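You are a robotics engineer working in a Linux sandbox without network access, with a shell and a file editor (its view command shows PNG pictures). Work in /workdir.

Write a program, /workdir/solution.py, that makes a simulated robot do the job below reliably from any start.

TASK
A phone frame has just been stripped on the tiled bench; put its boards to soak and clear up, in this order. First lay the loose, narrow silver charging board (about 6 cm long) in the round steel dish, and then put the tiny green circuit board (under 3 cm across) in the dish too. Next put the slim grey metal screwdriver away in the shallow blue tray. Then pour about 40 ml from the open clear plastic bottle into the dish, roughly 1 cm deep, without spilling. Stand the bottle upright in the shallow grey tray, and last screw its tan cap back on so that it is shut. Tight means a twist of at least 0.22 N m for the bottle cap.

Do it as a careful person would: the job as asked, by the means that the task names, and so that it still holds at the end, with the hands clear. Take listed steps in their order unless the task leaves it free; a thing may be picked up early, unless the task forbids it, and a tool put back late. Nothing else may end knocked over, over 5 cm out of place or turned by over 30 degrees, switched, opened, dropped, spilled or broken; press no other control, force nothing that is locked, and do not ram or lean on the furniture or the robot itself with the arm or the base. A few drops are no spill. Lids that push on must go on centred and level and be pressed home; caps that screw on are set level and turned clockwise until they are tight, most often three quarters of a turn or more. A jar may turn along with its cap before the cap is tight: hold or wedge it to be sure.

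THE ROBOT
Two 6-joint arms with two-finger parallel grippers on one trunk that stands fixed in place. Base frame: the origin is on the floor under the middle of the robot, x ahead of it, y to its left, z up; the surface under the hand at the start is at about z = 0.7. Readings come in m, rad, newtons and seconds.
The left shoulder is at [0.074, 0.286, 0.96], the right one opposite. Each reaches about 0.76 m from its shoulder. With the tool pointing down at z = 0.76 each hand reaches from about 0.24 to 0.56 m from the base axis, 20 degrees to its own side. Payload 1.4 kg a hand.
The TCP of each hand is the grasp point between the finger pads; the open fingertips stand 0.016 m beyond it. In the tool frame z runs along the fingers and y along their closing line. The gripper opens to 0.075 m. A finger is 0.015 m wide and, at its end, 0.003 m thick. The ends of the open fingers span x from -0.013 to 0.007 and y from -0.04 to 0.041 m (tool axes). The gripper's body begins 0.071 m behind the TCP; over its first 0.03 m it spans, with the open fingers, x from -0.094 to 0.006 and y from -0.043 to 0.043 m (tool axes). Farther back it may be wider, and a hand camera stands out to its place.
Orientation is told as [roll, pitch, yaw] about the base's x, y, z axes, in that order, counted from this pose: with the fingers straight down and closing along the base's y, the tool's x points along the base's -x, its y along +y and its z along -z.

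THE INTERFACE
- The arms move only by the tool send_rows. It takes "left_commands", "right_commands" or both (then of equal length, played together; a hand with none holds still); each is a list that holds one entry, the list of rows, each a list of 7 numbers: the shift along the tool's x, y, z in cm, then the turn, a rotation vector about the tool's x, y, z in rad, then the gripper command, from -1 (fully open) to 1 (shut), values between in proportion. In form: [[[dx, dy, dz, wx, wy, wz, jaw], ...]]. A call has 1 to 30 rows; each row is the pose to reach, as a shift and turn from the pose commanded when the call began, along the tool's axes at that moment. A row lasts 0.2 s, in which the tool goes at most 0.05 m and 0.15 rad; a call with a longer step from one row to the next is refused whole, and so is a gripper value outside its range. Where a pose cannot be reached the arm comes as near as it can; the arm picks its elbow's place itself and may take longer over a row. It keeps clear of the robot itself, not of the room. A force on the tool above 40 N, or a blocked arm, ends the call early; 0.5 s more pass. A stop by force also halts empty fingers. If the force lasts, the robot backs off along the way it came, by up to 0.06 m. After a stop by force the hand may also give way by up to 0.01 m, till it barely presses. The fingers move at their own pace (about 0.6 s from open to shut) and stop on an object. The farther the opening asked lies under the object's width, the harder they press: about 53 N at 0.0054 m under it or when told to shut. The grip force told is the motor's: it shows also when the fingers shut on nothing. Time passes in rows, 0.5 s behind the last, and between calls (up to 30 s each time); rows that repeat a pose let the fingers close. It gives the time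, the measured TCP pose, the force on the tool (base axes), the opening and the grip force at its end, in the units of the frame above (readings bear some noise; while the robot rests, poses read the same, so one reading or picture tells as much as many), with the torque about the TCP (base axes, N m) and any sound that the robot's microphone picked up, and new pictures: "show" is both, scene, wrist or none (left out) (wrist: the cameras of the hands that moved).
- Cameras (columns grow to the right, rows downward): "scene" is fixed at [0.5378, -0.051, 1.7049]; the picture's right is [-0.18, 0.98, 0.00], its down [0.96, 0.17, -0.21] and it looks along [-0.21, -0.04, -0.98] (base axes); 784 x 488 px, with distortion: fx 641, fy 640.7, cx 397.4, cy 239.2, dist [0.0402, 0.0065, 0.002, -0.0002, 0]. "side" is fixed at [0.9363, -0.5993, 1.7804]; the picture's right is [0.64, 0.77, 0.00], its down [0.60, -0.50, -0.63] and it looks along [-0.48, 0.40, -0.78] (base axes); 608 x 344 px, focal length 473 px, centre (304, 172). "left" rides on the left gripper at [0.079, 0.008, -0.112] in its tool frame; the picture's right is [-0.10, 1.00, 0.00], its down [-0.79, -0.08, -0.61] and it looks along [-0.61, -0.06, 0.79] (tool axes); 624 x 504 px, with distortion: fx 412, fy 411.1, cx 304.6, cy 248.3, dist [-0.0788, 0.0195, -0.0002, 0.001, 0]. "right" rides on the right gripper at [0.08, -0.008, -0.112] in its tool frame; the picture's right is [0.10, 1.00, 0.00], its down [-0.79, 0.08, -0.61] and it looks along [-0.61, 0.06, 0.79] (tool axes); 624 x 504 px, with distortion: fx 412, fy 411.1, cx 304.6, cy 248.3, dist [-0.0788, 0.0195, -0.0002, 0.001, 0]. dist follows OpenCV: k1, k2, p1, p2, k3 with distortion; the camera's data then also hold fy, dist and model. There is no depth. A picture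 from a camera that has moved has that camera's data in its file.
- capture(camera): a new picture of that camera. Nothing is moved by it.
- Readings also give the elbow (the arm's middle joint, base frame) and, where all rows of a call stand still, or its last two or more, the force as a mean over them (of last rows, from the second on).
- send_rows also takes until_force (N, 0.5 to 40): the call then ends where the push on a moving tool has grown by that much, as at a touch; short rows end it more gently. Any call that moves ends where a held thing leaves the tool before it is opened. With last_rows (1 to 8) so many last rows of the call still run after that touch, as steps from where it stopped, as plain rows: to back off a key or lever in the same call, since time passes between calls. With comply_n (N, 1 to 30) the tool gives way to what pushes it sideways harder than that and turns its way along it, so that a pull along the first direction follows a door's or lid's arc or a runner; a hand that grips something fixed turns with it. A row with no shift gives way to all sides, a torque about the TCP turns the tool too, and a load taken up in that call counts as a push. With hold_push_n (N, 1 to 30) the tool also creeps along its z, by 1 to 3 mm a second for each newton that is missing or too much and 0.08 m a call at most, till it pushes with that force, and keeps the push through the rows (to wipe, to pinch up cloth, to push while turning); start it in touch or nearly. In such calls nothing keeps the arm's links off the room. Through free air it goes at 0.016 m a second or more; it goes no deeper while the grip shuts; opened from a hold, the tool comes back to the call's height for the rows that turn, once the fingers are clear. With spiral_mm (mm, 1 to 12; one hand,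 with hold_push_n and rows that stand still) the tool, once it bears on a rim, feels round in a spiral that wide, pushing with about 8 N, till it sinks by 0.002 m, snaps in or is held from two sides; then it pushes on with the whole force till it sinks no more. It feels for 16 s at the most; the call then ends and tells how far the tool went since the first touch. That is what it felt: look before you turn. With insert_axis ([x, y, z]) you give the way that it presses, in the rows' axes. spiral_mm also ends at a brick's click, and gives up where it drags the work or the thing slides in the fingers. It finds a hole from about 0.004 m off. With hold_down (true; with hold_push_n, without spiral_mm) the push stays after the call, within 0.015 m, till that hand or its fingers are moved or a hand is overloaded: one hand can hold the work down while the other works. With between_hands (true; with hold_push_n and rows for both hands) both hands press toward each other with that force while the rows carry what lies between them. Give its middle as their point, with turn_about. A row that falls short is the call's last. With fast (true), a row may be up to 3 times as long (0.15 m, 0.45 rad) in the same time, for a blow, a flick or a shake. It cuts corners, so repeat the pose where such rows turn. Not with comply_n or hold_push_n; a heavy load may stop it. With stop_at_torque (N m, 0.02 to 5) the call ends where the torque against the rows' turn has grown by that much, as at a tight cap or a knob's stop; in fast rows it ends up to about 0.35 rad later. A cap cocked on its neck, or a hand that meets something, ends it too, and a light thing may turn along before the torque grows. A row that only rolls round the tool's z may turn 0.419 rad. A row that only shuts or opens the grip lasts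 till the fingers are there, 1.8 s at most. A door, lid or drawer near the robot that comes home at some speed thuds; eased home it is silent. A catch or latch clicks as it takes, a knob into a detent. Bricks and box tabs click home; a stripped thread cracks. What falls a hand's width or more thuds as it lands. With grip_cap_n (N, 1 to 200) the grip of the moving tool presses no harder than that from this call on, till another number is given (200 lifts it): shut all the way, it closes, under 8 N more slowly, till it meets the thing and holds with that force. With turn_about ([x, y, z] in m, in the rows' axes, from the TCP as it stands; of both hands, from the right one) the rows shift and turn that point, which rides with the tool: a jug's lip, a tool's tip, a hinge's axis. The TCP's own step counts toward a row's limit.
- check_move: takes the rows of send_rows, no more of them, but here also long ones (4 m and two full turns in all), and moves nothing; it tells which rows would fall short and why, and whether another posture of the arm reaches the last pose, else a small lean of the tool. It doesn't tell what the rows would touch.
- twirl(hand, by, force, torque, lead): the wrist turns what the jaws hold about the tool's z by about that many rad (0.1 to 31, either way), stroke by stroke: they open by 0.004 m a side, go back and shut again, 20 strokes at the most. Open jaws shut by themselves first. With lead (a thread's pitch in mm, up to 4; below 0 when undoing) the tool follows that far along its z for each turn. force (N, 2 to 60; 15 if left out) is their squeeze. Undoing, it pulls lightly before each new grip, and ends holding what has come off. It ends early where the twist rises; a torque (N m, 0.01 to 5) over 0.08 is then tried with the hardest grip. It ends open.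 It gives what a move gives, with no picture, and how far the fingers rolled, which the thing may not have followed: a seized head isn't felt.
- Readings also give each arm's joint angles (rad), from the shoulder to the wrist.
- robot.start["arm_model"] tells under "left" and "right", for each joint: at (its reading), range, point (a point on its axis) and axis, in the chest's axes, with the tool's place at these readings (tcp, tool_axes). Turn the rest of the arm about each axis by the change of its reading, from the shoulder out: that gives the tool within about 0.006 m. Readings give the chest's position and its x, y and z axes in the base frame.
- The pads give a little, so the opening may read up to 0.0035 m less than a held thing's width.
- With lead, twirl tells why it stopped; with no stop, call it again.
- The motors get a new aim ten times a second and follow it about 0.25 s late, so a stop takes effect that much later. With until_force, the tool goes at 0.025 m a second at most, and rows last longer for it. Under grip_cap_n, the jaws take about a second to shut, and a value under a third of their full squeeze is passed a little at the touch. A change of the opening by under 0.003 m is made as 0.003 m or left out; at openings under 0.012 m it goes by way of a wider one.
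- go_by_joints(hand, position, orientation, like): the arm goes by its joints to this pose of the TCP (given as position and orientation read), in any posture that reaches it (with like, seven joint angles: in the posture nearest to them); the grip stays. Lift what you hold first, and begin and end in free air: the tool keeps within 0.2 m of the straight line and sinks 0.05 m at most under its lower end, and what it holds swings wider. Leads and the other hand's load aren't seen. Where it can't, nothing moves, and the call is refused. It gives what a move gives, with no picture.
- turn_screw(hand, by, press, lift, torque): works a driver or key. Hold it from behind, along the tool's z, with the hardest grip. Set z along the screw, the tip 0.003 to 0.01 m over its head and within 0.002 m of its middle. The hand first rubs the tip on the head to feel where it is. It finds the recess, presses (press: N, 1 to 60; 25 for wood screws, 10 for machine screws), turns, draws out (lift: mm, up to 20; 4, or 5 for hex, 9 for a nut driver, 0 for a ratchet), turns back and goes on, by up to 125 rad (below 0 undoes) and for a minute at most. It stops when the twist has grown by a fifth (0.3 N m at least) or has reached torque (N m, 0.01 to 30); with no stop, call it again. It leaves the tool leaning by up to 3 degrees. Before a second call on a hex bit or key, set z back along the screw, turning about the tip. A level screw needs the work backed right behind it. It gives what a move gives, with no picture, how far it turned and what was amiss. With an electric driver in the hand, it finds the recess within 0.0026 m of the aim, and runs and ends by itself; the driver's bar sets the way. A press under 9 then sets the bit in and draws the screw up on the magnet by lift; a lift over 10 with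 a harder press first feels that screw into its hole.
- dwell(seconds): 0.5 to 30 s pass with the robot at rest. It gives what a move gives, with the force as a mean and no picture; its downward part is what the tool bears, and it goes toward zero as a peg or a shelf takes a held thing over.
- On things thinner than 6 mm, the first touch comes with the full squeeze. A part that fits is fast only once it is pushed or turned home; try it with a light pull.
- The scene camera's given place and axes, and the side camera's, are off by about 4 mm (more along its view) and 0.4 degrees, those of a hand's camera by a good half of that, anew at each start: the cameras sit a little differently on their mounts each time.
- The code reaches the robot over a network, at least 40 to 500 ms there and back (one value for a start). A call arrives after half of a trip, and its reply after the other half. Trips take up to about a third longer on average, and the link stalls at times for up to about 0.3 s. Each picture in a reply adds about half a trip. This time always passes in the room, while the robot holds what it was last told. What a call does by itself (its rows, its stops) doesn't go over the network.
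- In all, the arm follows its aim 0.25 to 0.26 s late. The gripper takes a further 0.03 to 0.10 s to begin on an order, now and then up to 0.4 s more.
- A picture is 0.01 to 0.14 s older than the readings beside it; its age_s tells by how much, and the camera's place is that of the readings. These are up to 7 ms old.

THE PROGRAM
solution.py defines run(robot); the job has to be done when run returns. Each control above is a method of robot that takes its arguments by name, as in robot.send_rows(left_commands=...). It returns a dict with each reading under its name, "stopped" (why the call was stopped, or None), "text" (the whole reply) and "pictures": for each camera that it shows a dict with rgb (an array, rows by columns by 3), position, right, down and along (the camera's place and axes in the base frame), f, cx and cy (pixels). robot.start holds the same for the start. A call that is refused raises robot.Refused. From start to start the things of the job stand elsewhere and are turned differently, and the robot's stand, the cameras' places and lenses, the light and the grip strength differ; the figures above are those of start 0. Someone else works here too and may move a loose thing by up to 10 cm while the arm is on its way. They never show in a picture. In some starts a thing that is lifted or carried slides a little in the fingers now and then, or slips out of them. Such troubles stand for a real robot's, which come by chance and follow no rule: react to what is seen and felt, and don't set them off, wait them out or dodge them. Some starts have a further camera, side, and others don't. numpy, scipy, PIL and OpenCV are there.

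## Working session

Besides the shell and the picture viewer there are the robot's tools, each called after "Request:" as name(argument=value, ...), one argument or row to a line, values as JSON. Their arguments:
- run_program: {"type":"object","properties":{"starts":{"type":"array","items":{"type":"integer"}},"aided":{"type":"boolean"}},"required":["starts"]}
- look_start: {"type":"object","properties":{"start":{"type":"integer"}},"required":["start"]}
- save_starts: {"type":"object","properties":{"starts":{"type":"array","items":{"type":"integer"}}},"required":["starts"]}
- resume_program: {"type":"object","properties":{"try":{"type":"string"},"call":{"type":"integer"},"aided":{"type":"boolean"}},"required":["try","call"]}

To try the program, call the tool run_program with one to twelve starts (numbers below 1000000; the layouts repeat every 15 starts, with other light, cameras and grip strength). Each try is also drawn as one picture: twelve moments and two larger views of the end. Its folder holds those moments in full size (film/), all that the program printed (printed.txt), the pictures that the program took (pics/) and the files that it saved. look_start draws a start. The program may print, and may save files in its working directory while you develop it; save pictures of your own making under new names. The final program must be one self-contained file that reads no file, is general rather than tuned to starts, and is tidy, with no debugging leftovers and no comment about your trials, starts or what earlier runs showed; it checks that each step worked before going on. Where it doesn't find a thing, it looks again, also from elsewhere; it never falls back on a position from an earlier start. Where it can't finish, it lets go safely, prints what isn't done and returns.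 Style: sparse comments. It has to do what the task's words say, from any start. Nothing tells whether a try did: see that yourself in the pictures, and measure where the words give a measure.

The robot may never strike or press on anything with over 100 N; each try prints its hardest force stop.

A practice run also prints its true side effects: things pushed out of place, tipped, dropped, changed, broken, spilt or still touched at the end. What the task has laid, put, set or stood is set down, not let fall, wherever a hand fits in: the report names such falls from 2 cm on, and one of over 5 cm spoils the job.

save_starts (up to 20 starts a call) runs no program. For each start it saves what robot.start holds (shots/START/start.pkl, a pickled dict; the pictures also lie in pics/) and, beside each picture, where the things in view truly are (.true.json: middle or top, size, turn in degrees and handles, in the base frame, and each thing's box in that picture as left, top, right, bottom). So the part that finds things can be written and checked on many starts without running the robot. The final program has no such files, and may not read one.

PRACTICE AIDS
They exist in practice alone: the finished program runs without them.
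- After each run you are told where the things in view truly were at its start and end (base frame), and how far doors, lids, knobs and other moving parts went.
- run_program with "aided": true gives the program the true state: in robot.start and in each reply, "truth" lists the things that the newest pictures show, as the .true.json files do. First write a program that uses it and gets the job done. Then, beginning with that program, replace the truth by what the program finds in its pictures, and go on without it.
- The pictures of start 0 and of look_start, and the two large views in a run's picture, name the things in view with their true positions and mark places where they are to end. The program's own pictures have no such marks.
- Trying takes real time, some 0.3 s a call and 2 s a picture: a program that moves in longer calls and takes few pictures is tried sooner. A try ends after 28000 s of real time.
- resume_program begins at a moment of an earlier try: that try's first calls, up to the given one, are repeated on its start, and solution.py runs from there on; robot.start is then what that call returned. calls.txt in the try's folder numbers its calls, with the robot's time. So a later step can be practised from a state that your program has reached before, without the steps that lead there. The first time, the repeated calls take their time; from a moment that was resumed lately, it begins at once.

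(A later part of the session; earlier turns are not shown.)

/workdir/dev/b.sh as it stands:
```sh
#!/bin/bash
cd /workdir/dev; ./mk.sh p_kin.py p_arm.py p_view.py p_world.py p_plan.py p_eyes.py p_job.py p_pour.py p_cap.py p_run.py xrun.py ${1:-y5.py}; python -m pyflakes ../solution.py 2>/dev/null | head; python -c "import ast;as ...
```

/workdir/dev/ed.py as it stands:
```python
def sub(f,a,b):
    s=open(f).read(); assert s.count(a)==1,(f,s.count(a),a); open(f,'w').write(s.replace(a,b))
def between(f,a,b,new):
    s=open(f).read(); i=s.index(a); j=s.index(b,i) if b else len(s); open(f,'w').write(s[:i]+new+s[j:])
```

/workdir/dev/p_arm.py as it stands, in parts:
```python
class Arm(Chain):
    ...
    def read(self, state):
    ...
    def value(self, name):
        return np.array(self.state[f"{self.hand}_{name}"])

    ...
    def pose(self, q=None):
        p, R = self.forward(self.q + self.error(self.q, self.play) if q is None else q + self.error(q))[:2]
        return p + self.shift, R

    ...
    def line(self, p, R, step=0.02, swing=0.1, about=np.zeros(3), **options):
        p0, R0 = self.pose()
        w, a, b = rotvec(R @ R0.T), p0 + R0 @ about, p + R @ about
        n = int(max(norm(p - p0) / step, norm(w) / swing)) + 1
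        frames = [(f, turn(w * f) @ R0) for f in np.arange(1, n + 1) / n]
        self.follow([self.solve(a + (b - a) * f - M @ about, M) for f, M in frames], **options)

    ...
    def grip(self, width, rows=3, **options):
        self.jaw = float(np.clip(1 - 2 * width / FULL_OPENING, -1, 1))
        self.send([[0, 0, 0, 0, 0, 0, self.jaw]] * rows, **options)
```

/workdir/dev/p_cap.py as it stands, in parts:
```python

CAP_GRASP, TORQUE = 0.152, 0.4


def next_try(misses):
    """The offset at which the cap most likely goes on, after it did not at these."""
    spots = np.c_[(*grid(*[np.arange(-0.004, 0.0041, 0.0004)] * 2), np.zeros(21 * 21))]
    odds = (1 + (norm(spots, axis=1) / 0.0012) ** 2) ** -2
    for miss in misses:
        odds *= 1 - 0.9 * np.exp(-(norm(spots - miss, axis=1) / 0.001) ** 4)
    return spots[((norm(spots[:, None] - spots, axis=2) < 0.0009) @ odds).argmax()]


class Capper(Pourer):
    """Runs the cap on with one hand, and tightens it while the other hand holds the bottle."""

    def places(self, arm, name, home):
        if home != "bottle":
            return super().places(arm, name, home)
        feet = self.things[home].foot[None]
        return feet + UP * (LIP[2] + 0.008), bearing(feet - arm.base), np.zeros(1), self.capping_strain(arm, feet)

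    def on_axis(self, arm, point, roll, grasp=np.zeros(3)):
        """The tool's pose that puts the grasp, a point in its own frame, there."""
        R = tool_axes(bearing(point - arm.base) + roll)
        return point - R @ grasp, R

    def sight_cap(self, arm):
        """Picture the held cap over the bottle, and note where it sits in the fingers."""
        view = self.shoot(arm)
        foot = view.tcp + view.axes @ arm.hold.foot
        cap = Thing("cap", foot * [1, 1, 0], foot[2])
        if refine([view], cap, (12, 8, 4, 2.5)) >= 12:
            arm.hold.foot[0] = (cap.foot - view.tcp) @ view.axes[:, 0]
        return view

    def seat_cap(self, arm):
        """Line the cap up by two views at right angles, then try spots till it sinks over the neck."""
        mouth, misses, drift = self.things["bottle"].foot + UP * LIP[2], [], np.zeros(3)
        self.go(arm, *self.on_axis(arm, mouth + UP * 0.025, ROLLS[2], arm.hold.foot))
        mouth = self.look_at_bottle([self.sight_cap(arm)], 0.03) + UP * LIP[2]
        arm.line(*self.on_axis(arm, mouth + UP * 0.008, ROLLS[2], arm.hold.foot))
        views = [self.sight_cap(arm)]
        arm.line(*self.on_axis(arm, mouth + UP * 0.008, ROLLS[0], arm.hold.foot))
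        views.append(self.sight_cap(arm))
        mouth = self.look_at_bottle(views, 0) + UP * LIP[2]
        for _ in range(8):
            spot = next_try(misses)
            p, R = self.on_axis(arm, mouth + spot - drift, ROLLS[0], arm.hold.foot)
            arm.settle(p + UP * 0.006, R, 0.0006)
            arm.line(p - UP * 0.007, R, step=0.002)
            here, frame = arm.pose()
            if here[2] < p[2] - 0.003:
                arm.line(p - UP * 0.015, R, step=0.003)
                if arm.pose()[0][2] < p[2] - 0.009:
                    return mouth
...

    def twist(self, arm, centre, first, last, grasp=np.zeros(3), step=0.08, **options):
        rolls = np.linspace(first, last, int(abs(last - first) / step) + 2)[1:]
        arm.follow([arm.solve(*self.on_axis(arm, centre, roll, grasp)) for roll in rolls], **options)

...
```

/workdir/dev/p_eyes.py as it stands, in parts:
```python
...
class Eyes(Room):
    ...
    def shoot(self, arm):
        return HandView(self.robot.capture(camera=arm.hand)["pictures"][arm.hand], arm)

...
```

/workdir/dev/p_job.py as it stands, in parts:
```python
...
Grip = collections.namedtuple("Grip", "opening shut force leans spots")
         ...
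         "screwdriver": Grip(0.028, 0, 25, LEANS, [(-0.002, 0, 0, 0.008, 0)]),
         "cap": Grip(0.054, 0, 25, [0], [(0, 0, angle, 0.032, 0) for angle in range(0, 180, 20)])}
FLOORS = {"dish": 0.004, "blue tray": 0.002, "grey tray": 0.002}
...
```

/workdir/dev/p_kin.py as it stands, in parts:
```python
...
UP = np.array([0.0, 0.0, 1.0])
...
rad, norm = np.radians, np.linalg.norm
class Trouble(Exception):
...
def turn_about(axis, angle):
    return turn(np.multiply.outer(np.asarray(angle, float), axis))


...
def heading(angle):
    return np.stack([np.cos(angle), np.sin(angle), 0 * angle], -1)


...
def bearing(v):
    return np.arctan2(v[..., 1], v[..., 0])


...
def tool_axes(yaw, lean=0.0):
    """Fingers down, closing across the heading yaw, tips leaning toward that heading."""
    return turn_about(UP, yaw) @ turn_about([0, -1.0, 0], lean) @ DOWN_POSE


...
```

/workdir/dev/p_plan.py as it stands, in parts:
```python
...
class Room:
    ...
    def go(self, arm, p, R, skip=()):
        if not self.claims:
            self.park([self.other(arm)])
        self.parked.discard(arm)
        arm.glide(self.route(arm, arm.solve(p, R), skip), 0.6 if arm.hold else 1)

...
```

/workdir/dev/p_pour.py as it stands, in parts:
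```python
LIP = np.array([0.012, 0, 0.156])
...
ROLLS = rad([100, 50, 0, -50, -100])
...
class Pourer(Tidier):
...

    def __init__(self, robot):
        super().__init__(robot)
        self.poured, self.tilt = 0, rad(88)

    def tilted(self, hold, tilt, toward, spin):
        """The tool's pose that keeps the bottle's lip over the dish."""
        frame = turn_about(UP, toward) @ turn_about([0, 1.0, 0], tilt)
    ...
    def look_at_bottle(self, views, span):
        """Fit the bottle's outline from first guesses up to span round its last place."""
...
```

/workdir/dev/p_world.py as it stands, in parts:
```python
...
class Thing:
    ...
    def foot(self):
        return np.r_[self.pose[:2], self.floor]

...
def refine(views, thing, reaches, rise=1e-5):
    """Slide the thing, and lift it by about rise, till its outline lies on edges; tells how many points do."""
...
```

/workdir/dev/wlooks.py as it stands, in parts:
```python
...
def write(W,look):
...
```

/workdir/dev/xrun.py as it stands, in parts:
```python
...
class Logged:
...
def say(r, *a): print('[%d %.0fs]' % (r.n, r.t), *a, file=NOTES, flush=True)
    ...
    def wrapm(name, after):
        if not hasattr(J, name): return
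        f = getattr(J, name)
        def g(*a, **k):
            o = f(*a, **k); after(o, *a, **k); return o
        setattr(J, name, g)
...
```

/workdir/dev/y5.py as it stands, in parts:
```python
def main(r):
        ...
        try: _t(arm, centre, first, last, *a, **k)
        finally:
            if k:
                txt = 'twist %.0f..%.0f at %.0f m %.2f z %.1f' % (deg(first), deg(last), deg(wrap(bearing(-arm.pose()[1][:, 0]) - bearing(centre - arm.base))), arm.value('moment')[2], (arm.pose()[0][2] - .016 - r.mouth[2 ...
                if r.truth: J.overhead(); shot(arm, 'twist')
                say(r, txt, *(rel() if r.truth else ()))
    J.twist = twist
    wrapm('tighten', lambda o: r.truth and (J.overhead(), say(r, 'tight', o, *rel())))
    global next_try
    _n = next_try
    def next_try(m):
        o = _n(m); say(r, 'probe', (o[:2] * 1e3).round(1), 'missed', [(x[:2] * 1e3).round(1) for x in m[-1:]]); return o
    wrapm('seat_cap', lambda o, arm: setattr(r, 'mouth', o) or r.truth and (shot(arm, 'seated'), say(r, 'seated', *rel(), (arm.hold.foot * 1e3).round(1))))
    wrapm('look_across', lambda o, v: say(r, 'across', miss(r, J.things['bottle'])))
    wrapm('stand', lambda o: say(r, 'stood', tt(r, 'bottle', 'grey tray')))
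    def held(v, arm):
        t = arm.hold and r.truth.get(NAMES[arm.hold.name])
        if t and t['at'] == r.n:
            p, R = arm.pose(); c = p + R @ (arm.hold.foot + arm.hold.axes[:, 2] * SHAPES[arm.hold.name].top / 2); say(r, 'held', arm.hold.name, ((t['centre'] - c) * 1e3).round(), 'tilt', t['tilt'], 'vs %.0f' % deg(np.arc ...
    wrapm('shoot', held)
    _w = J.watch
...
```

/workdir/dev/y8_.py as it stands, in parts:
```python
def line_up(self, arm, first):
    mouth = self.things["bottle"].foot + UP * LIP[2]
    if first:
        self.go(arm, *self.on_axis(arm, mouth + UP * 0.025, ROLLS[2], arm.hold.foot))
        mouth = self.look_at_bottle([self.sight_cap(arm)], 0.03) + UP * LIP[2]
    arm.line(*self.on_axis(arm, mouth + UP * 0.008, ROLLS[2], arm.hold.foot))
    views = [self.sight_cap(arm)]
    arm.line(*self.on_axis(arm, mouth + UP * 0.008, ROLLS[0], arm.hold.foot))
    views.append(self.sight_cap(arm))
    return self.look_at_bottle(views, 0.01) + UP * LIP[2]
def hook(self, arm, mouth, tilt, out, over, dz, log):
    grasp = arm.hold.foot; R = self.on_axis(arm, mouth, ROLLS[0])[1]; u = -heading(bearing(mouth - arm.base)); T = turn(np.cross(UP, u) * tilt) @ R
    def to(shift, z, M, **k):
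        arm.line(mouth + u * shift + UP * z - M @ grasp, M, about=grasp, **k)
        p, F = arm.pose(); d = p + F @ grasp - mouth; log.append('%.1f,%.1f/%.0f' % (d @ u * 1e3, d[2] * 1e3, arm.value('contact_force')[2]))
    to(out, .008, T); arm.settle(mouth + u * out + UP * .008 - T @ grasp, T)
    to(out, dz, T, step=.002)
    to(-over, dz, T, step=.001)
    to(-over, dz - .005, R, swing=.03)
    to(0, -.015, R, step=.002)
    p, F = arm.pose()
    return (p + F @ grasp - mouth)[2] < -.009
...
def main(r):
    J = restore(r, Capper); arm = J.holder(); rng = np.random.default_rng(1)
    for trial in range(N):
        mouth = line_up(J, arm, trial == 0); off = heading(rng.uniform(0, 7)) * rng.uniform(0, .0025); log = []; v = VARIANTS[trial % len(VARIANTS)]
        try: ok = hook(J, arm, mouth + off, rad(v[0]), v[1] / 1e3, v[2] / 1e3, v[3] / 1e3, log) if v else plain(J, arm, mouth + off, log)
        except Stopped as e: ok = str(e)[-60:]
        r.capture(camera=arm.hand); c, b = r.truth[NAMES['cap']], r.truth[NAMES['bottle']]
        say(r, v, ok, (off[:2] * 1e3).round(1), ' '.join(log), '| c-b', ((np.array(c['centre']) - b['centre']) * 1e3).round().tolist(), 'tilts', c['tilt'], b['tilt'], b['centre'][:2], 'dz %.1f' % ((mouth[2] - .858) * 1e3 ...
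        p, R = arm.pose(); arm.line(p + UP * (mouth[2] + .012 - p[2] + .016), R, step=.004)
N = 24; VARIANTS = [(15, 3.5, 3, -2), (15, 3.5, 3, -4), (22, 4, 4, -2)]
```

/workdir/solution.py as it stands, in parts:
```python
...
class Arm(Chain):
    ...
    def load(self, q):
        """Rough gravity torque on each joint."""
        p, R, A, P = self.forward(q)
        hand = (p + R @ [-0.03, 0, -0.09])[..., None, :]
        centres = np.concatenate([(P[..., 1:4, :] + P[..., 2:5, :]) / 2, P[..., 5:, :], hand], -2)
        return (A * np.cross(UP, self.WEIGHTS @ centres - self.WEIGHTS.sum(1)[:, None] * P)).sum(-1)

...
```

```bash
cd /workdir/dev; cat ../runs/050*/notes.txt | cut -c1-200
```

```text
[12 539s] (15, 3.5, 3, -2) False [-2.1 -1. ] 3.3,8.3/1 3.7,-1.2/2 -2.5,-1.6/-0 -3.0,-4.0/1 -4.0,-4.8/10 | c-b [0.0, -2.0, 89.0] tilts 1 0 [0.323, -0.246] dz 2.0 [-1.7  0.  16. ]
[27 565s] (15, 3.5, 3, -4) True [1.3 2. ] 3.5,9.4/0 3.8,-1.9/2 -4.5,-1.9/1 -1.4,-8.7/-1 0.6,-13.2/-1 | c-b [0.0, 0.0, 79.0] tilts 0 0 [0.324, -0.246] dz 1.7 [-1.8  0.  16. ]
[38 589s] (22, 4, 4, -2) True [-0.6  0.9] 3.8,8.5/0 4.0,-0.6/2 -4.0,-0.3/0 -3.3,-5.9/-2 -0.8,-13.3/2 | c-b [-1.0, 0.0, 80.0] tilts 0 0 [0.324, -0.247] dz 2.4 [-1.7  0.  16. ]
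[51 614s] (15, 3.5, 3, -2) False [ 0.9 -0.5] 3.8,9.0/0 4.7,-0.4/1 -0.5,0.1/0 -1.3,-4.2/2 -1.8,-4.9/10 | c-b [2.0, -4.0, 89.0] tilts 1 0 [0.325, -0.246] dz 2.2 [-1.7  0.  16. ]
[66 640s] (15, 3.5, 3, -4) True [-0.1 -0. ] 2.4,9.1/0 3.9,-2.4/1 -1.8,-3.0/0 -1.7,-7.4/-0 0.5,-13.1/1 | c-b [0.0, -1.0, 80.0] tilts 0 0 [0.324, -0.247] dz 2.2 [-1.7  0.  16. ]
[77 664s] (22, 4, 4, -2) True [ 0.7 -1.1] 4.7,8.3/-0 3.9,-1.5/2 -3.2,-0.4/-1 -1.6,-6.4/-1 0.3,-13.5/0 | c-b [0.0, -1.0, 80.0] tilts 0 1 [0.325, -0.248] dz 2.5 [-0.8  0.  16. ]
[92 691s] (15, 3.5, 3, -2) False [-1.3  1.5] 4.8,9.9/0 4.8,-0.5/2 -2.1,-0.7/-1 -2.1,-4.5/2 -2.9,-5.1/10 | c-b [1.0, -2.0, 89.0] tilts 2 0 [0.325, -0.246] dz 2.7 [-0.8  0.  16. ]
[107 718s] (15, 3.5, 3, -4) False [-0.6  1. ] 3.3,9.7/1 4.3,-3.5/2 -3.6,-2.5/0 -2.6,-5.3/1 -2.9,-6.2/8 | c-b [0.0, -1.0, 89.0] tilts 2 0 [0.327, -0.247] dz 1.7 [-0.6  0.  16. ]
[122 746s] (22, 4, 4, -2) False [0.6 0.8] 3.6,9.3/0 4.1,0.6/2 -1.7,-1.2/-0 -3.5,-7.0/-1 -3.0,-8.7/4 | c-b [4.0, -3.0, 89.0] tilts 2 0 [0.326, -0.247] dz 2.5 [-1.6  0.  16. ]
[137 772s] (15, 3.5, 3, -2) True [0.1 0.6] 3.4,9.5/1 3.8,-0.2/3 -1.7,-1.0/-0 -2.9,-6.6/-1 -2.7,-9.2/7 | c-b [3.0, -3.0, 89.0] tilts 2 0 [0.327, -0.247] dz 2.3 [-1.8  0.  16. ]
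[152 799s] (15, 3.5, 3, -4) False [ 0.4 -0.6] 4.9,8.5/1 3.7,-2.4/1 -1.3,-3.6/-1 -3.5,-7.8/0 -3.4,-8.3/4 | c-b [4.0, -5.0, 89.0] tilts 2 0 [0.327, -0.247] dz 1.9 [-1.6  0.  16. ]
[167 827s] (22, 4, 4, -2) True [-2.4 -0.6] 4.3,8.9/0 4.4,-0.5/1 -5.5,0.5/0 -3.6,-6.3/0 -2.2,-9.4/5 | c-b [0.0, -5.0, 89.0] tilts 2 0 [0.327, -0.247] dz 2.7 [-1.7  0.  16. ]
[182 854s] (15, 3.5, 3, -2) False [1.6 0.8] 5.0,8.6/0 5.1,-0.7/1 -2.9,-1.9/-1 -2.8,-5.7/0 -2.1,-9.0/4 | c-b [4.0, -4.0, 89.0] tilts 2 0 [0.327, -0.247] dz 2.3 [-1.7  0.  16. ]
[197 880s] (15, 3.5, 3, -4) False [-0.6 -0.4] 2.6,9.1/0 4.7,-3.7/1 -2.6,-2.5/0 -2.4,-7.3/-0 -3.7,-8.2/6 | c-b [3.0, -4.0, 89.0] tilts 2 0 [0.327, -0.247] dz 1.4 [-1.7  0.  16. ]
[212 908s] (22, 4, 4, -2) True [1.  2.2] 4.5,8.4/0 5.2,-0.8/2 -2.4,-1.4/-1 -2.4,-6.2/-0 -1.7,-9.1/6 | c-b [4.0, -2.0, 89.0] tilts 2 0 [0.327, -0.248] dz 2.1 [-1.7  0.  16. ]
[227 935s] (15, 3.5, 3, -2) False [-0.3 -0.1] 4.7,8.9/-1 4.7,0.2/2 -2.6,-1.6/-1 -1.5,-6.6/-2 -1.9,-8.5/6 | c-b [2.0, -4.0, 89.0] tilts 2 0 [0.328, -0.247] dz 1.6 [-1.8  0.  16. ]
[238 957s] (15, 3.5, 3, -4) True [-0.7 -1.8] 3.3,8.6/0 3.9,-3.3/2 -3.2,-3.6/-0 -1.7,-8.3/-1 -2.0,-9.5/5 | c-b [2.0, -6.0, 89.0] tilts 2 0 [0.328, -0.248] dz 2.4 [-1.8  0.  16. ]
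[249 981s] (22, 4, 4, -2) False [-0.9 -2.1] 3.9,8.6/2 4.9,-1.0/3 -2.1,-1.1/-0 -3.2,-5.9/-2 -2.2,-8.5/3 | c-b [2.0, -6.0, 89.0] tilts 2 0 [0.328, -0.248] dz 1.9 [-1.7  0.  16. ]
[264 1007s] (15, 3.5, 3, -2) True [1.3 0.4] 4.1,8.4/1 4.6,-0.9/2 -2.7,-0.6/0 -1.9,-6.6/-0 -0.7,-9.4/5 | c-b [3.0, -5.0, 89.0] tilts 2 0 [0.328, -0.247] dz 2.4 [-1.8  0.  16. ]
[279 1034s] (15, 3.5, 3, -4) False [-0.2 -0. ] 3.8,9.3/-0 4.0,-2.7/2 -2.7,-3.8/-1 -1.9,-8.6/-1 -3.0,-8.9/6 | c-b [3.0, -4.0, 89.0] tilts 2 0 [0.328, -0.248] dz 2.0 [-1.7  0.  16. ]
[291 1059s] (22, 4, 4, -2) False [-0.5 -2.1] 4.8,9.0/-1 5.6,-1.6/2 -3.3,-1.5/-0 -3.1,-6.2/-1 -2.5,-8.6/7 | c-b [3.0, -6.0, 89.0] tilts 2 0 [0.328, -0.248] dz 1.4 [-1.7  0.  16. ]
[306 1085s] (15, 3.5, 3, -2) False [-0.3 -0.6] 4.0,9.1/1 3.9,-1.7/2 -1.6,-2.2/-0 -1.6,-5.5/-1 -1.4,-8.9/6 | c-b [1.0, -4.0, 89.0] tilts 2 0 [0.329, -0.248] dz 1.8 [-1.8  0.  16. ]
[321 1112s] (15, 3.5, 3, -4) True [ 1.2 -0.5] 3.6,8.9/1 4.8,-2.7/2 -1.9,-2.4/-0 -2.0,-7.4/-1 -1.7,-9.3/5 | c-b [3.0, -5.0, 89.0] tilts 2 0 [0.329, -0.248] dz 2.4 [-1.7  0.  16. ]
[336 1140s] (22, 4, 4, -2) False [-1.7 -0.8] 3.7,8.9/1 6.5,-2.6/0 -3.1,-0.7/-1 -2.6,-7.1/-1 -3.8,-8.6/7 | c-b [2.0, -4.0, 89.0] tilts 2 0 [0.329, -0.248] dz 1.4 [-1.8  0.  16. ]
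```

```bash
cd /workdir/runs/050*/pics; python - <<'E'
import cv2,numpy as np,glob
F=sorted(glob.glob('*_right.png')); print(len(F))
# three pictures a trial: two sights and one at the end
pick=[F[i] for i in (2,5,20,23,26,29,32,71)]
print(pick)
ims=[cv2.resize(cv2.imread(n)[130:330,200:400],None,fx=1.8,fy=1.8) for n in pick]
cv2.imwrite('/tmp/a.png',np.vstack([np.hstack(ims[:4]),np.hstack(ims[4:])]))
E
grep -n "grip_cap" /workdir/runs/048_start239/solution.py | head; python - <<'E'
import pickle
C=pickle.load(open('/workdir/runs/050_start239/calls.pkl','rb'))
print([(i,o['right_grip_width'],o['right_grasp_force']) for i,(n,k,o) in enumerate(C) if 'right_grip_width' in o][::25])
E
```

```text
73
['236_right.png', '248_right.png', '317_right.png', '332_right.png', '348_right.png', '364_right.png', '380_right.png', '570_right.png']
1065:        arm.grip(0, grip_cap_n=15)
1086:        arm.grip(grip.shut, rows=5, grip_cap_n=grip.force)
1137:                    arm.grip(min(arm.width + 0.012, FULL_OPENING), grip_cap_n=200)
1303:        arm.grip(0, rows=4, grip_cap_n=200)
1543:            arm.grip(0, rows=4, grip_cap_n=200)
[(0, 0.0321, 22.5), (34, 0.0321, 22.2), (66, 0.0321, 22.5), (99, 0.0316, 22.4), (130, 0.0316, 21.7), (161, 0.0316, 22.1), (192, 0.0316, 21.6), (223, 0.0316, 21.7), (257, 0.0316, 22.0), (288, 0.0316, 22.2), (319, 0.0316, 21.8)]
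```

View /tmp/a.png

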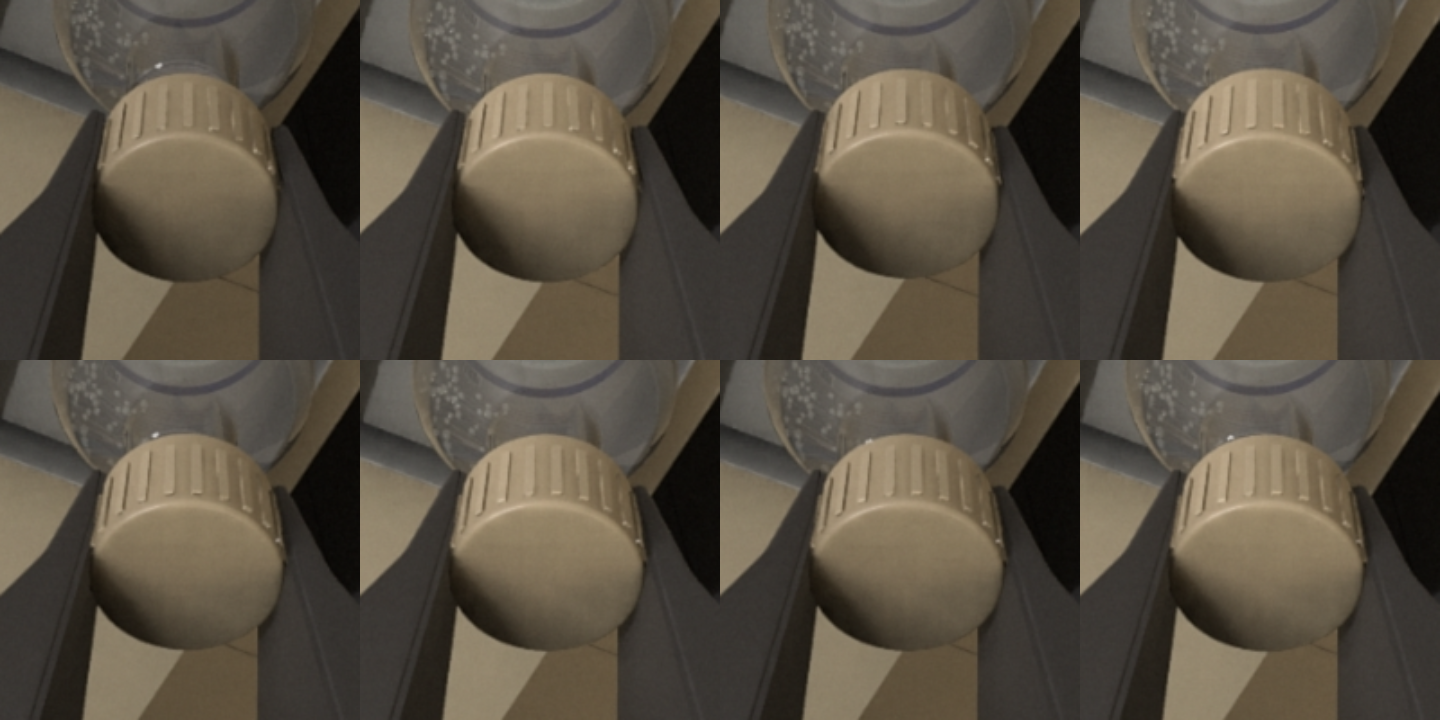

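```bash
cd /workdir/dev; python - <<'E'
from ed import *
sub('y8_.py','N = 24; VARIANTS = [(15, 3.5, 3, -2), (15, 3.5, 3, -4), (22, 4, 4, -2)]','N = 24; VARIANTS = [(15, 3.5, 3, -4), (22, 4, 4, -3), (28, 4, 5, -3)]')
sub('y8_.py',"rng = np.random.default_rng(1)","rng = np.random.default_rng(1); arm.grip(0, grip_cap_n=200); say(r, arm.width, arm.value('grasp_force'))")
sub('y8_.py',"to(0, -.015, R, step=.002)","to(0, -.013, R, step=.002)")
sub('y8_.py',"(arm.hold.foot * 1e3).round(1))","(arm.hold.foot * 1e3).round(1), FREE[-2:])")
sub('y8_.py',"def line_up(","""FREE = []
_sc = Capper.sight_cap
def sc(self, arm):
    view = _sc(self, arm); foot = view.tcp + view.axes @ arm.hold.foot; cap = Thing('cap', foot * [1, 1, 0], foot[2]); n = refine([view], cap, (8, 4, 2.5), .003)
    FREE.append((int(n), *((cap.foot - view.tcp) @ view.axes * 1e3).round(1).tolist())); return view
Capper.sight_cap = sc
def line_up(""")
E
cat st.py y8_.py > y8.py; ./b.sh y8.py
```

```text
(no output)
```

Request:
resume_program(
  try="048_start239",
  call=190,
  aided=true,
)

```text
start 239: the program ran to its end; ended at 1169 s after 346 calls; force stops 0; side effects: alcohol bottle/cap is still touched; picture: runs/051_start239/film.png
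truly, at the start (base frame, m): charging board middle [0.371, 0.168, 0.702], turned -150.0 degrees; dish top [0.475, 0.025, 0.704], turned 95.0 degrees; small circuit board middle [0.458, 0.103, 0.701], turned 138.0 degrees; steel alcohol dish middle [0.475, 0.025, 0.716], turned 95.0 degrees; grey precision screwdriver middle [0.296, 0.19, 0.704], turned 115.0 degrees; board tray top [0.52, 0.24, 0.702], turned -90.0 degrees; alcohol bottle middle [0.69, -0.175, 0.778], turned 75.0 degrees; scrap tray top [0.329, -0.25, 0.702], turned 92.0 degrees; grey scrap tray middle [0.329, -0.25, 0.712], turned 92.0 degrees; bottle cap middle [0.34, 0.04, 0.711], turned -90.0 degrees; blue board tray middle [0.52, 0.24, 0.712], turned -90.0 degrees; foil tape strip middle [0.584, 0.038, 0.702], turned -90.0 degrees; stripped phone frame middle [0.6, 0.0, 0.703], turned -90.0 degrees; foil tape tail middle [0.604, 0.038, 0.702], turned to -0.2 degrees (shut 0.0, open 100.0); foil tape tail middle [0.62, 0.038, 0.702], turned to 0.2 degrees (shut 0.0, open 100.0)
truly, at the end (base frame, m): dish top [0.475, 0.025, 0.704], turned 95.0 degrees; steel alcohol dish middle [0.475, 0.025, 0.716], turned 95.0 degrees; grey precision screwdriver middle [0.518, 0.241, 0.706], turned 110.0 degrees; board tray top [0.524, 0.242, 0.702], turned -90.0 degrees; alcohol bottle middle [0.331, -0.25, 0.78], turned 124.0 degrees; scrap tray top [0.331, -0.251, 0.702], turned 92.0 degrees; bottle cap middle [0.328, -0.251, 0.885], turned -80.0 degrees; grey scrap tray middle [0.331, -0.251, 0.712], turned 92.0 degrees; narrow charger lead tip middle [0.593, -0.443, 0.703], turned 179.0 degrees; empty red can middle [0.566, 0.454, 0.768], turned -132.0 degrees; stripped phone frame middle [0.6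, 0.0, 0.703], turned -90.0 degrees; wide charger lead tip middle [0.659, -0.418, 0.703], turned 135.0 degrees; foil tape strip middle [0.584, 0.038, 0.702], turned -90.0 degrees; foil tape tail middle [0.604, 0.038, 0.702], turned to -0.2 degrees (shut 0.0, open 100.0); blue board tray middle [0.524, 0.242, 0.712], turned -90.0 degrees; narrow white charger middle [0.659, -0.51, 0.726], turned -104.0 degrees
truly, parts that move: foil tape tail turns from 0 (shut) to 100 (open) degrees: -0.2 at the start, -0.2 to -0.2 on the way, -0.2 at the end; foil tape tail turns from 0 (shut) to 100 (open) degrees: 0.2 at the start, 0.2 to 0.2 on the way, 0.2 at the end; foil tape tail turns from 0 (shut) to 100 (open) degrees: -0.2 at the start, -0.2 to -0.2 on the way, -0.2 at the end
```

```bash
cd /workdir/dev; cat ../runs/051*/notes.txt | cut -d']' -f2- | sed 's/\.0,/,/g; s/\.0\]/]/g; s/\[0\.3[0-9]*, -0\.2[0-9]*\]//'| cut -c1-230
```

```text
 0.0319 55.4
 (15, 3.5, 3, -4) True [-2.1 -1. ] 3.9,8.9/0 4.6,-3.3/2 -3.9,-2.9/-0 -2.8,-8.6/-1 -0.4,-11.5/-1 | c-b [-1, -1, 81] tilts 1 1  dz 1.9 [-1.8  0.  16. ] [(28, -1.3, 0, 15.1), (29, -0.8, 0.1, 14.4)]
 (22, 4, 4, -3) True [1.3 2. ] 4.1,9.2/-0 4.1,-1.9/1 -2.6,-3.4/-1 -1.9,-7.5/-1 0.6,-11.9/2 | c-b [0, -1, 81] tilts 0 0  dz 2.2 [-1.7  0.  16. ] [(28, -1.3, 0.1, 15.0), (29, -0.8, 0.1, 14.3)]
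 (28, 4, 5, -3) True [-0.6  0.9] 4.3,8.6/0 4.5,-0.8/1 -4.3,-1.1/0 -3.2,-7.1/0 -1.1,-11.2/1 | c-b [0, -1, 81] tilts 0 0  dz 1.9 [-1.8  0.  16. ] [(26, -1.2, 0, 15.0), (28, -0.9, 0.1, 14.4)]
 (15, 3.5, 3, -4) True [ 0.9 -0.5] 3.8,9.2/1 4.8,-2.9/2 -2.4,-1.6/-1 -2,-8.6/-1 -0.6,-11.4/0 | c-b [1, -1, 81] tilts 0 0  dz 2.3 [-1.8  0.  16. ] [(28, -1.3, 0.1, 15.0), (29, -0.9, 0.1, 14.5)]
 (22, 4, 4, -3) True [-0.1 -0. ] 4.6,10.0/1 4.9,-1.8/2 -6.6,-0.0/0 -1.6,-6.8/-0 -0.3,-11.1/1 | c-b [0, -1, 82] tilts 1 0  dz 2.3 [-1.7  0.  16. ] [(29, -1.3, 0, 15.1), (29, -0.9, 0.1, 14.5)]
 (28, 4, 5, -3) True [ 0.7 -1.1] 3.8,10.2/2 3.4,-1.4/1 -4,-2.8/1 -3.7,-7.0/0 0.4,-12.6/-1 | c-b [0, -1, 80] tilts 0 0  dz 2.1 [-1.7  0.  16. ] [(27, -1.3, 0, 15.1), (28, -0.8, 0.1, 14.3)]
 (15, 3.5, 3, -4) False [-1.3  1.5] 2.8,8.8/1 4,-3.2/2 -1.2,-2.9/-1 -2.6,-4.0/2 -3.2,-4.6/8 | c-b [1, -1, 89] tilts 1 0  dz 2.1 [-1.8  0.  16. ] [(28, -1.4, -0, 15.1), (29, -0.8, 0.1, 14.4)]
 (22, 4, 4, -3) True [-0.6  1. ] 4.5,9.5/0 3.8,-1.9/1 -2.8,-1.9/-1 -2.4,-6.6/-0 -0.5,-11.7/1 | c-b [-1, 1, 81] tilts 1 0  dz 2.3 [-1.7  0.  16. ] [(29, -1.3, 0, 15.1), (28, -0.8, 0, 14.3)]
 (28, 4, 5, -3) True [0.6 0.8] 3.4,9.0/1 3.6,-2.0/2 -4.2,-2.8/-0 -3.7,-6.6/-0 0.5,-11.8/0 | c-b [0, -1, 81] tilts 0 0  dz 2.3 [-1.8  0.  16. ] [(29, -1.3, 0, 15.0), (29, -0.9, 0.1, 14.5)]
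 (15, 3.5, 3, -4) True [0.1 0.6] 2.9,9.4/-0 4,-2.4/1 -2.9,-2.0/1 -1.7,-8.0/0 -0.1,-11.8/-0 | c-b [0, -1, 81] tilts 0 0  dz 2.4 [-1.8  0.  16. ] [(29, -1.2, 0.1, 14.9), (29, -0.9, 0.1, 14.4)]
 (22, 4, 4, -3) True [ 0.4 -0.6] 4.6,9.0/1 5.2,-1.6/2 -3.5,-0.2/1 -3.1,-7.0/-0 0,-11.0/1 | c-b [-1, -2, 81] tilts 0 1  dz 1.9 [-1.8  0.  16. ] [(28, -1.3, 0, 15.1), (29, -0.9, 0.1, 14.5)]
 (28, 4, 5, -3) True [-2.4 -0.6] 3.6,9.7/0 5.1,-1.6/1 -4.4,-1.5/0 -3.6,-7.2/-0 -1.5,-11.2/1 | c-b [-1, -1, 81] tilts 1 1  dz 1.8 [-1.7  0.  16. ] [(29, -1.3, -0, 15.1), (29, -0.8, 0.1, 14.4)]
 (15, 3.5, 3, -4) True [1.6 0.8] 3,9.6/1 3.4,-1.6/2 -2.1,-3.3/-0 -1.2,-8.1/0 0.4,-13.1/-1 | c-b [0, -1, 79] tilts 0 1  dz 2.0 [-1.7  0.  16. ] [(30, -1.2, 0, 15.0), (29, -0.9, 0.1, 14.5)]
 (22, 4, 4, -3) True [-0.6 -0.4] 3.4,9.6/1 4.4,-0.6/1 -5.4,0.1/1 -3,-7.4/-1 -0.5,-11.9/0 | c-b [0, -1, 81] tilts 1 1  dz 2.5 [-1.7  0.  16. ] [(29, -1.2, 0, 14.9), (29, -0.7, 0.1, 14.3)]
 (28, 4, 5, -3) True [1.  2.2] 4.1,9.2/2 4,-2.5/1 -4.9,-2.0/1 -3.5,-6.1/-0 0,-11.3/1 | c-b [0, 0, 81] tilts 0 0  dz 2.0 [-1.7  0.  16. ] [(28, -1.3, 0, 15.0), (29, -0.8, 0, 14.4)]
 (15, 3.5, 3, -4) True [-0.3 -0.1] 4.1,8.1/0 3.6,-3.7/0 -1.8,-4.4/-0 -1.9,-8.4/-1 -0.5,-12.5/0 | c-b [0, -1, 80] tilts 0 0  dz 2.1 [-1.7  0.  16. ] [(28, -1.2, -0.1, 14.9), (29, -0.8, 0.1, 14.4)]
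 (22, 4, 4, -3) False [-0.7 -1.8] 4.4,9.4/1 4.9,-0.6/3 -4.8,-0.4/1 -3.1,-4.1/0 -2,-5.3/8 | c-b [0, -3, 89] tilts 0 0  dz 2.7 [-1.7  0.  16. ] [(30, -1.1, 0, 14.9), (27, -0.8, 0, 14.4)]
 (28, 4, 5, -3) True [-0.9 -2.1] 4.7,8.4/1 3.5,-1.4/2 -5.1,-1.1/0 -4.1,-7.0/-1 0.1,-11.8/0 | c-b [-1, -1, 80] tilts 0 1  dz 2.1 [-1.7  0.  16. ] [(30, -1.3, -0, 15.0), (28, -0.8, 0, 14.4)]
 (15, 3.5, 3, -4) True [1.3 0.4] 3.1,8.6/-1 3.8,-1.7/1 -2.7,-2.7/-1 -1.4,-8.8/-0 -0.3,-11.3/0 | c-b [1, -1, 82] tilts 1 0  dz 2.3 [-1.6  0.  16. ] [(27, -1.3, 0.1, 15.1), (28, -0.8, 0.1, 14.5)]
 (22, 4, 4, -3) True [-0.2 -0. ] 4.7,9.0/1 5.3,-1.8/1 -2.4,-2.3/-1 -2.4,-6.7/-0 0.1,-11.5/0 | c-b [0, -1, 81] tilts 0 1  dz 2.0 [-1.7  0.  16. ] [(26, -1.1, 0.1, 14.8), (28, -0.7, 0, 14.2)]
 (28, 4, 5, -3) True [-0.5 -2.1] 4.6,8.5/1 4.6,-2.0/2 -6,-1.4/1 -3.8,-8.0/0 0.6,-11.9/-0 | c-b [-1, -2, 81] tilts 1 1  dz 2.8 [-1.7  0.  16. ] [(29, -1.2, 0.1, 15.0), (29, -0.8, 0.1, 14.4)]
 (15, 3.5, 3, -4) False [-0.3 -0.6] 4.4,9.6/1 3.4,-3.0/1 -2.8,-2.2/-1 -1.7,-4.7/3 -1.9,-5.5/8 | c-b [0, -2, 89] tilts 1 0  dz 2.6 [-1.7  0.  16. ] [(28, -1.1, 0, 14.9), (29, -0.8, 0.1, 14.4)]
 (22, 4, 4, -3) True [ 1.2 -0.5] 5.4,8.7/0 5.1,-1.3/2 -4.6,-0.9/1 -2.2,-6.7/0 0.1,-12.1/2 | c-b [0, -1, 82] tilts 0 1  dz 2.8 [-1.7  0.  16. ] [(29, -1.1, 0, 14.8), (29, -0.8, 0, 14.4)]
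 (28, 4, 5, -3) True [-1.7 -0.8] 4.9,9.4/0 5.2,-2.1/2 -2.4,-2.9/-1 -4.5,-6.6/-1 -1.2,-11.9/0 | c-b [-1, -1, 81] tilts 0 1  dz 2.6 [-1.7  0.  16. ] [(30, -1.2, 0.1, 15.0), (29, -0.8, 0, 14.4)]
```

```bash
cd /workdir/dev; grep -h "twist 100" ../runs/04[678]*/notes.txt | cut -c1-120; python - <<'E'
from ed import *
s=open('p_cap.py').read()
a=s.index('def next_try'); b=s.index('class Capper')
s=s[:a]+s[b:]
s=s.replace('''CAP_GRASP, TORQUE = 0.152, 0.4
''','''CAP_GRASP, TORQUE = 0.152, 0.4
# The cap's way onto the neck: outward and up from the mouth (mm), tilt (degrees), and mm a row.
HOOK = [(-4, 8, 27, 20), (-4, 8, 27, 20), (-4, -3, 27, 2), (5, -3, 27, 1), (5, -8, 0, 1), (0, -13, 0, 2)]
''')
a=s.index('    def sight_cap'); b=s.index('    def twist')
s=s[:a]+'''    def sight_cap(self, arm):
        """Picture the held cap over the bottle, and note where it sits in the fingers."""
        view = self.shoot(arm)
        foot = view.tcp + view.axes @ arm.hold.foot
        cap = Thing("cap", foot * [1, 1, 0], foot[2])
        if refine([view], cap, (12, 8, 4, 2.5), 0.002) >= 18:
            arm.hold.foot = (cap.foot - view.tcp) @ view.axes * [1, 0, 1]
        return view

    def seat_cap(self, arm):
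        """Line the cap up by two views at right angles, hook its tilted rim over the neck, and level it."""
        mouth, views = self.things["bottle"].foot + UP * LIP[2], []
        self.go(arm, *self.on_axis(arm, mouth + UP * 0.025, ROLLS[2], arm.hold.foot))
        mouth = self.look_at_bottle([self.sight_cap(arm)], 0.03) + UP * LIP[2]
        for roll in (ROLLS[2], ROLLS[0]):
            arm.line(*self.on_axis(arm, mouth + UP * 0.008, roll, arm.hold.foot))
            views.append(self.sight_cap(arm))
        mouth, grasp = self.look_at_bottle(views, 0.01) + UP * LIP[2], arm.hold.foot
        yaw, aim = bearing(mouth - arm.base), mouth + self.random.normal(size=3) * [1, 1, 0] * min(self.misses, 3) * 0.0006
        for out, up, tilt, step in HOOK:
            R = turn_about(heading(yaw - np.pi / 2), rad(tilt)) @ tool_axes(yaw + ROLLS[0])
            arm.line(aim + (heading(yaw) * out + UP * up) / 1000 - R @ grasp, R, step / 1000, 0.05, grasp)
        if arm.pose()[0][2] - grasp[2] > mouth[2] - 0.008:
            self.misses += 1
            raise Trouble("the cap does not go over the neck")
        return mouth

'''+s[b:]
s=s.replace('''    def places(self, arm, name, home):
        if home != "bottle":''','''    def __init__(self, robot):
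        super().__init__(robot)
        self.misses = 0

    def places(self, arm, name, home):
        if home != "bottle":''')
open('p_cap.py','w').write(s)
sub('p_job.py','"cap": Grip(0.054, 0, 25,','"cap": Grip(0.054, 0, 200,')
s=open('y5.py').read(); a=s.index('    global next_try'); b=s.index("    wrapm('seat_cap'"); open('y5.py','w').write(s[:a]+s[b:])
E
./b.sh
```

```text
[212 530s] twist 100..-100 at -100 m 0.05 z -22.8 cap-bottle [1.0, 1.0, 71.0] yaw b -159.0 c-b 291.0 tilts 1 1
[206 492s] twist 100..-100 at -100 m 0.03 z -21.8 cap-bottle [0.0, 0.0, 71.0] yaw b 59.0 c-b 21.0 tilts 1 1
[233 617s] twist 100..-100 at -100 m 0.06 z -22.3 cap-bottle [0.0, 0.0, 71.0] yaw b 156.0 c-b 22.0 tilts 0 0
[218 534s] twist 100..-100 at -100 m 0.07 z -21.3 cap-bottle [1.0, 0.0, 71.0] yaw b 118.0 c-b 272.0 tilts 0 0
[224 572s] twist 100..-100 at -100 m 0.04 z -21.0 cap-bottle [0.0, 1.0, 71.0] yaw b -96.0 c-b 178.0 tilts 1 1
[217 644s] twist 100..-100 at -100 m 0.05 z -22.0 cap-bottle [0.0, 1.0, 71.0] yaw b 20.0 c-b 48.0 tilts 1 0
[256 667s] twist 100..-100 at -100 m 0.02 z -20.9 cap-bottle [0.0, 0.0, 71.0] yaw b -94.0 c-b 197.0 tilts 0 0
[203 556s] twist 100..-100 at -100 m 0.05 z -21.2 cap-bottle [0.0, 1.0, 71.0] yaw b 170.0 c-b 243.0 tilts 1 1
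[207 542s] twist 100..-100 at -100 m 0.10 z -21.7 cap-bottle [0.0, 0.0, 71.0] yaw b 178.0 c-b 269.0 tilts 0 0
[365 778s] twist 100..-100 at -100 m 0.07 z -22.8 cap-bottle [-1.0, -2.0, 71.0] yaw b 66.0 c-b 24.0 tilts 1 1
```

```bash
cd /workdir/dev; sed -i 's|R, step / 1000, 0.05, grasp)|R, step / 1000, 0.035, grasp)|' p_cap.py; ./b.sh
```

```text
(no output)
```

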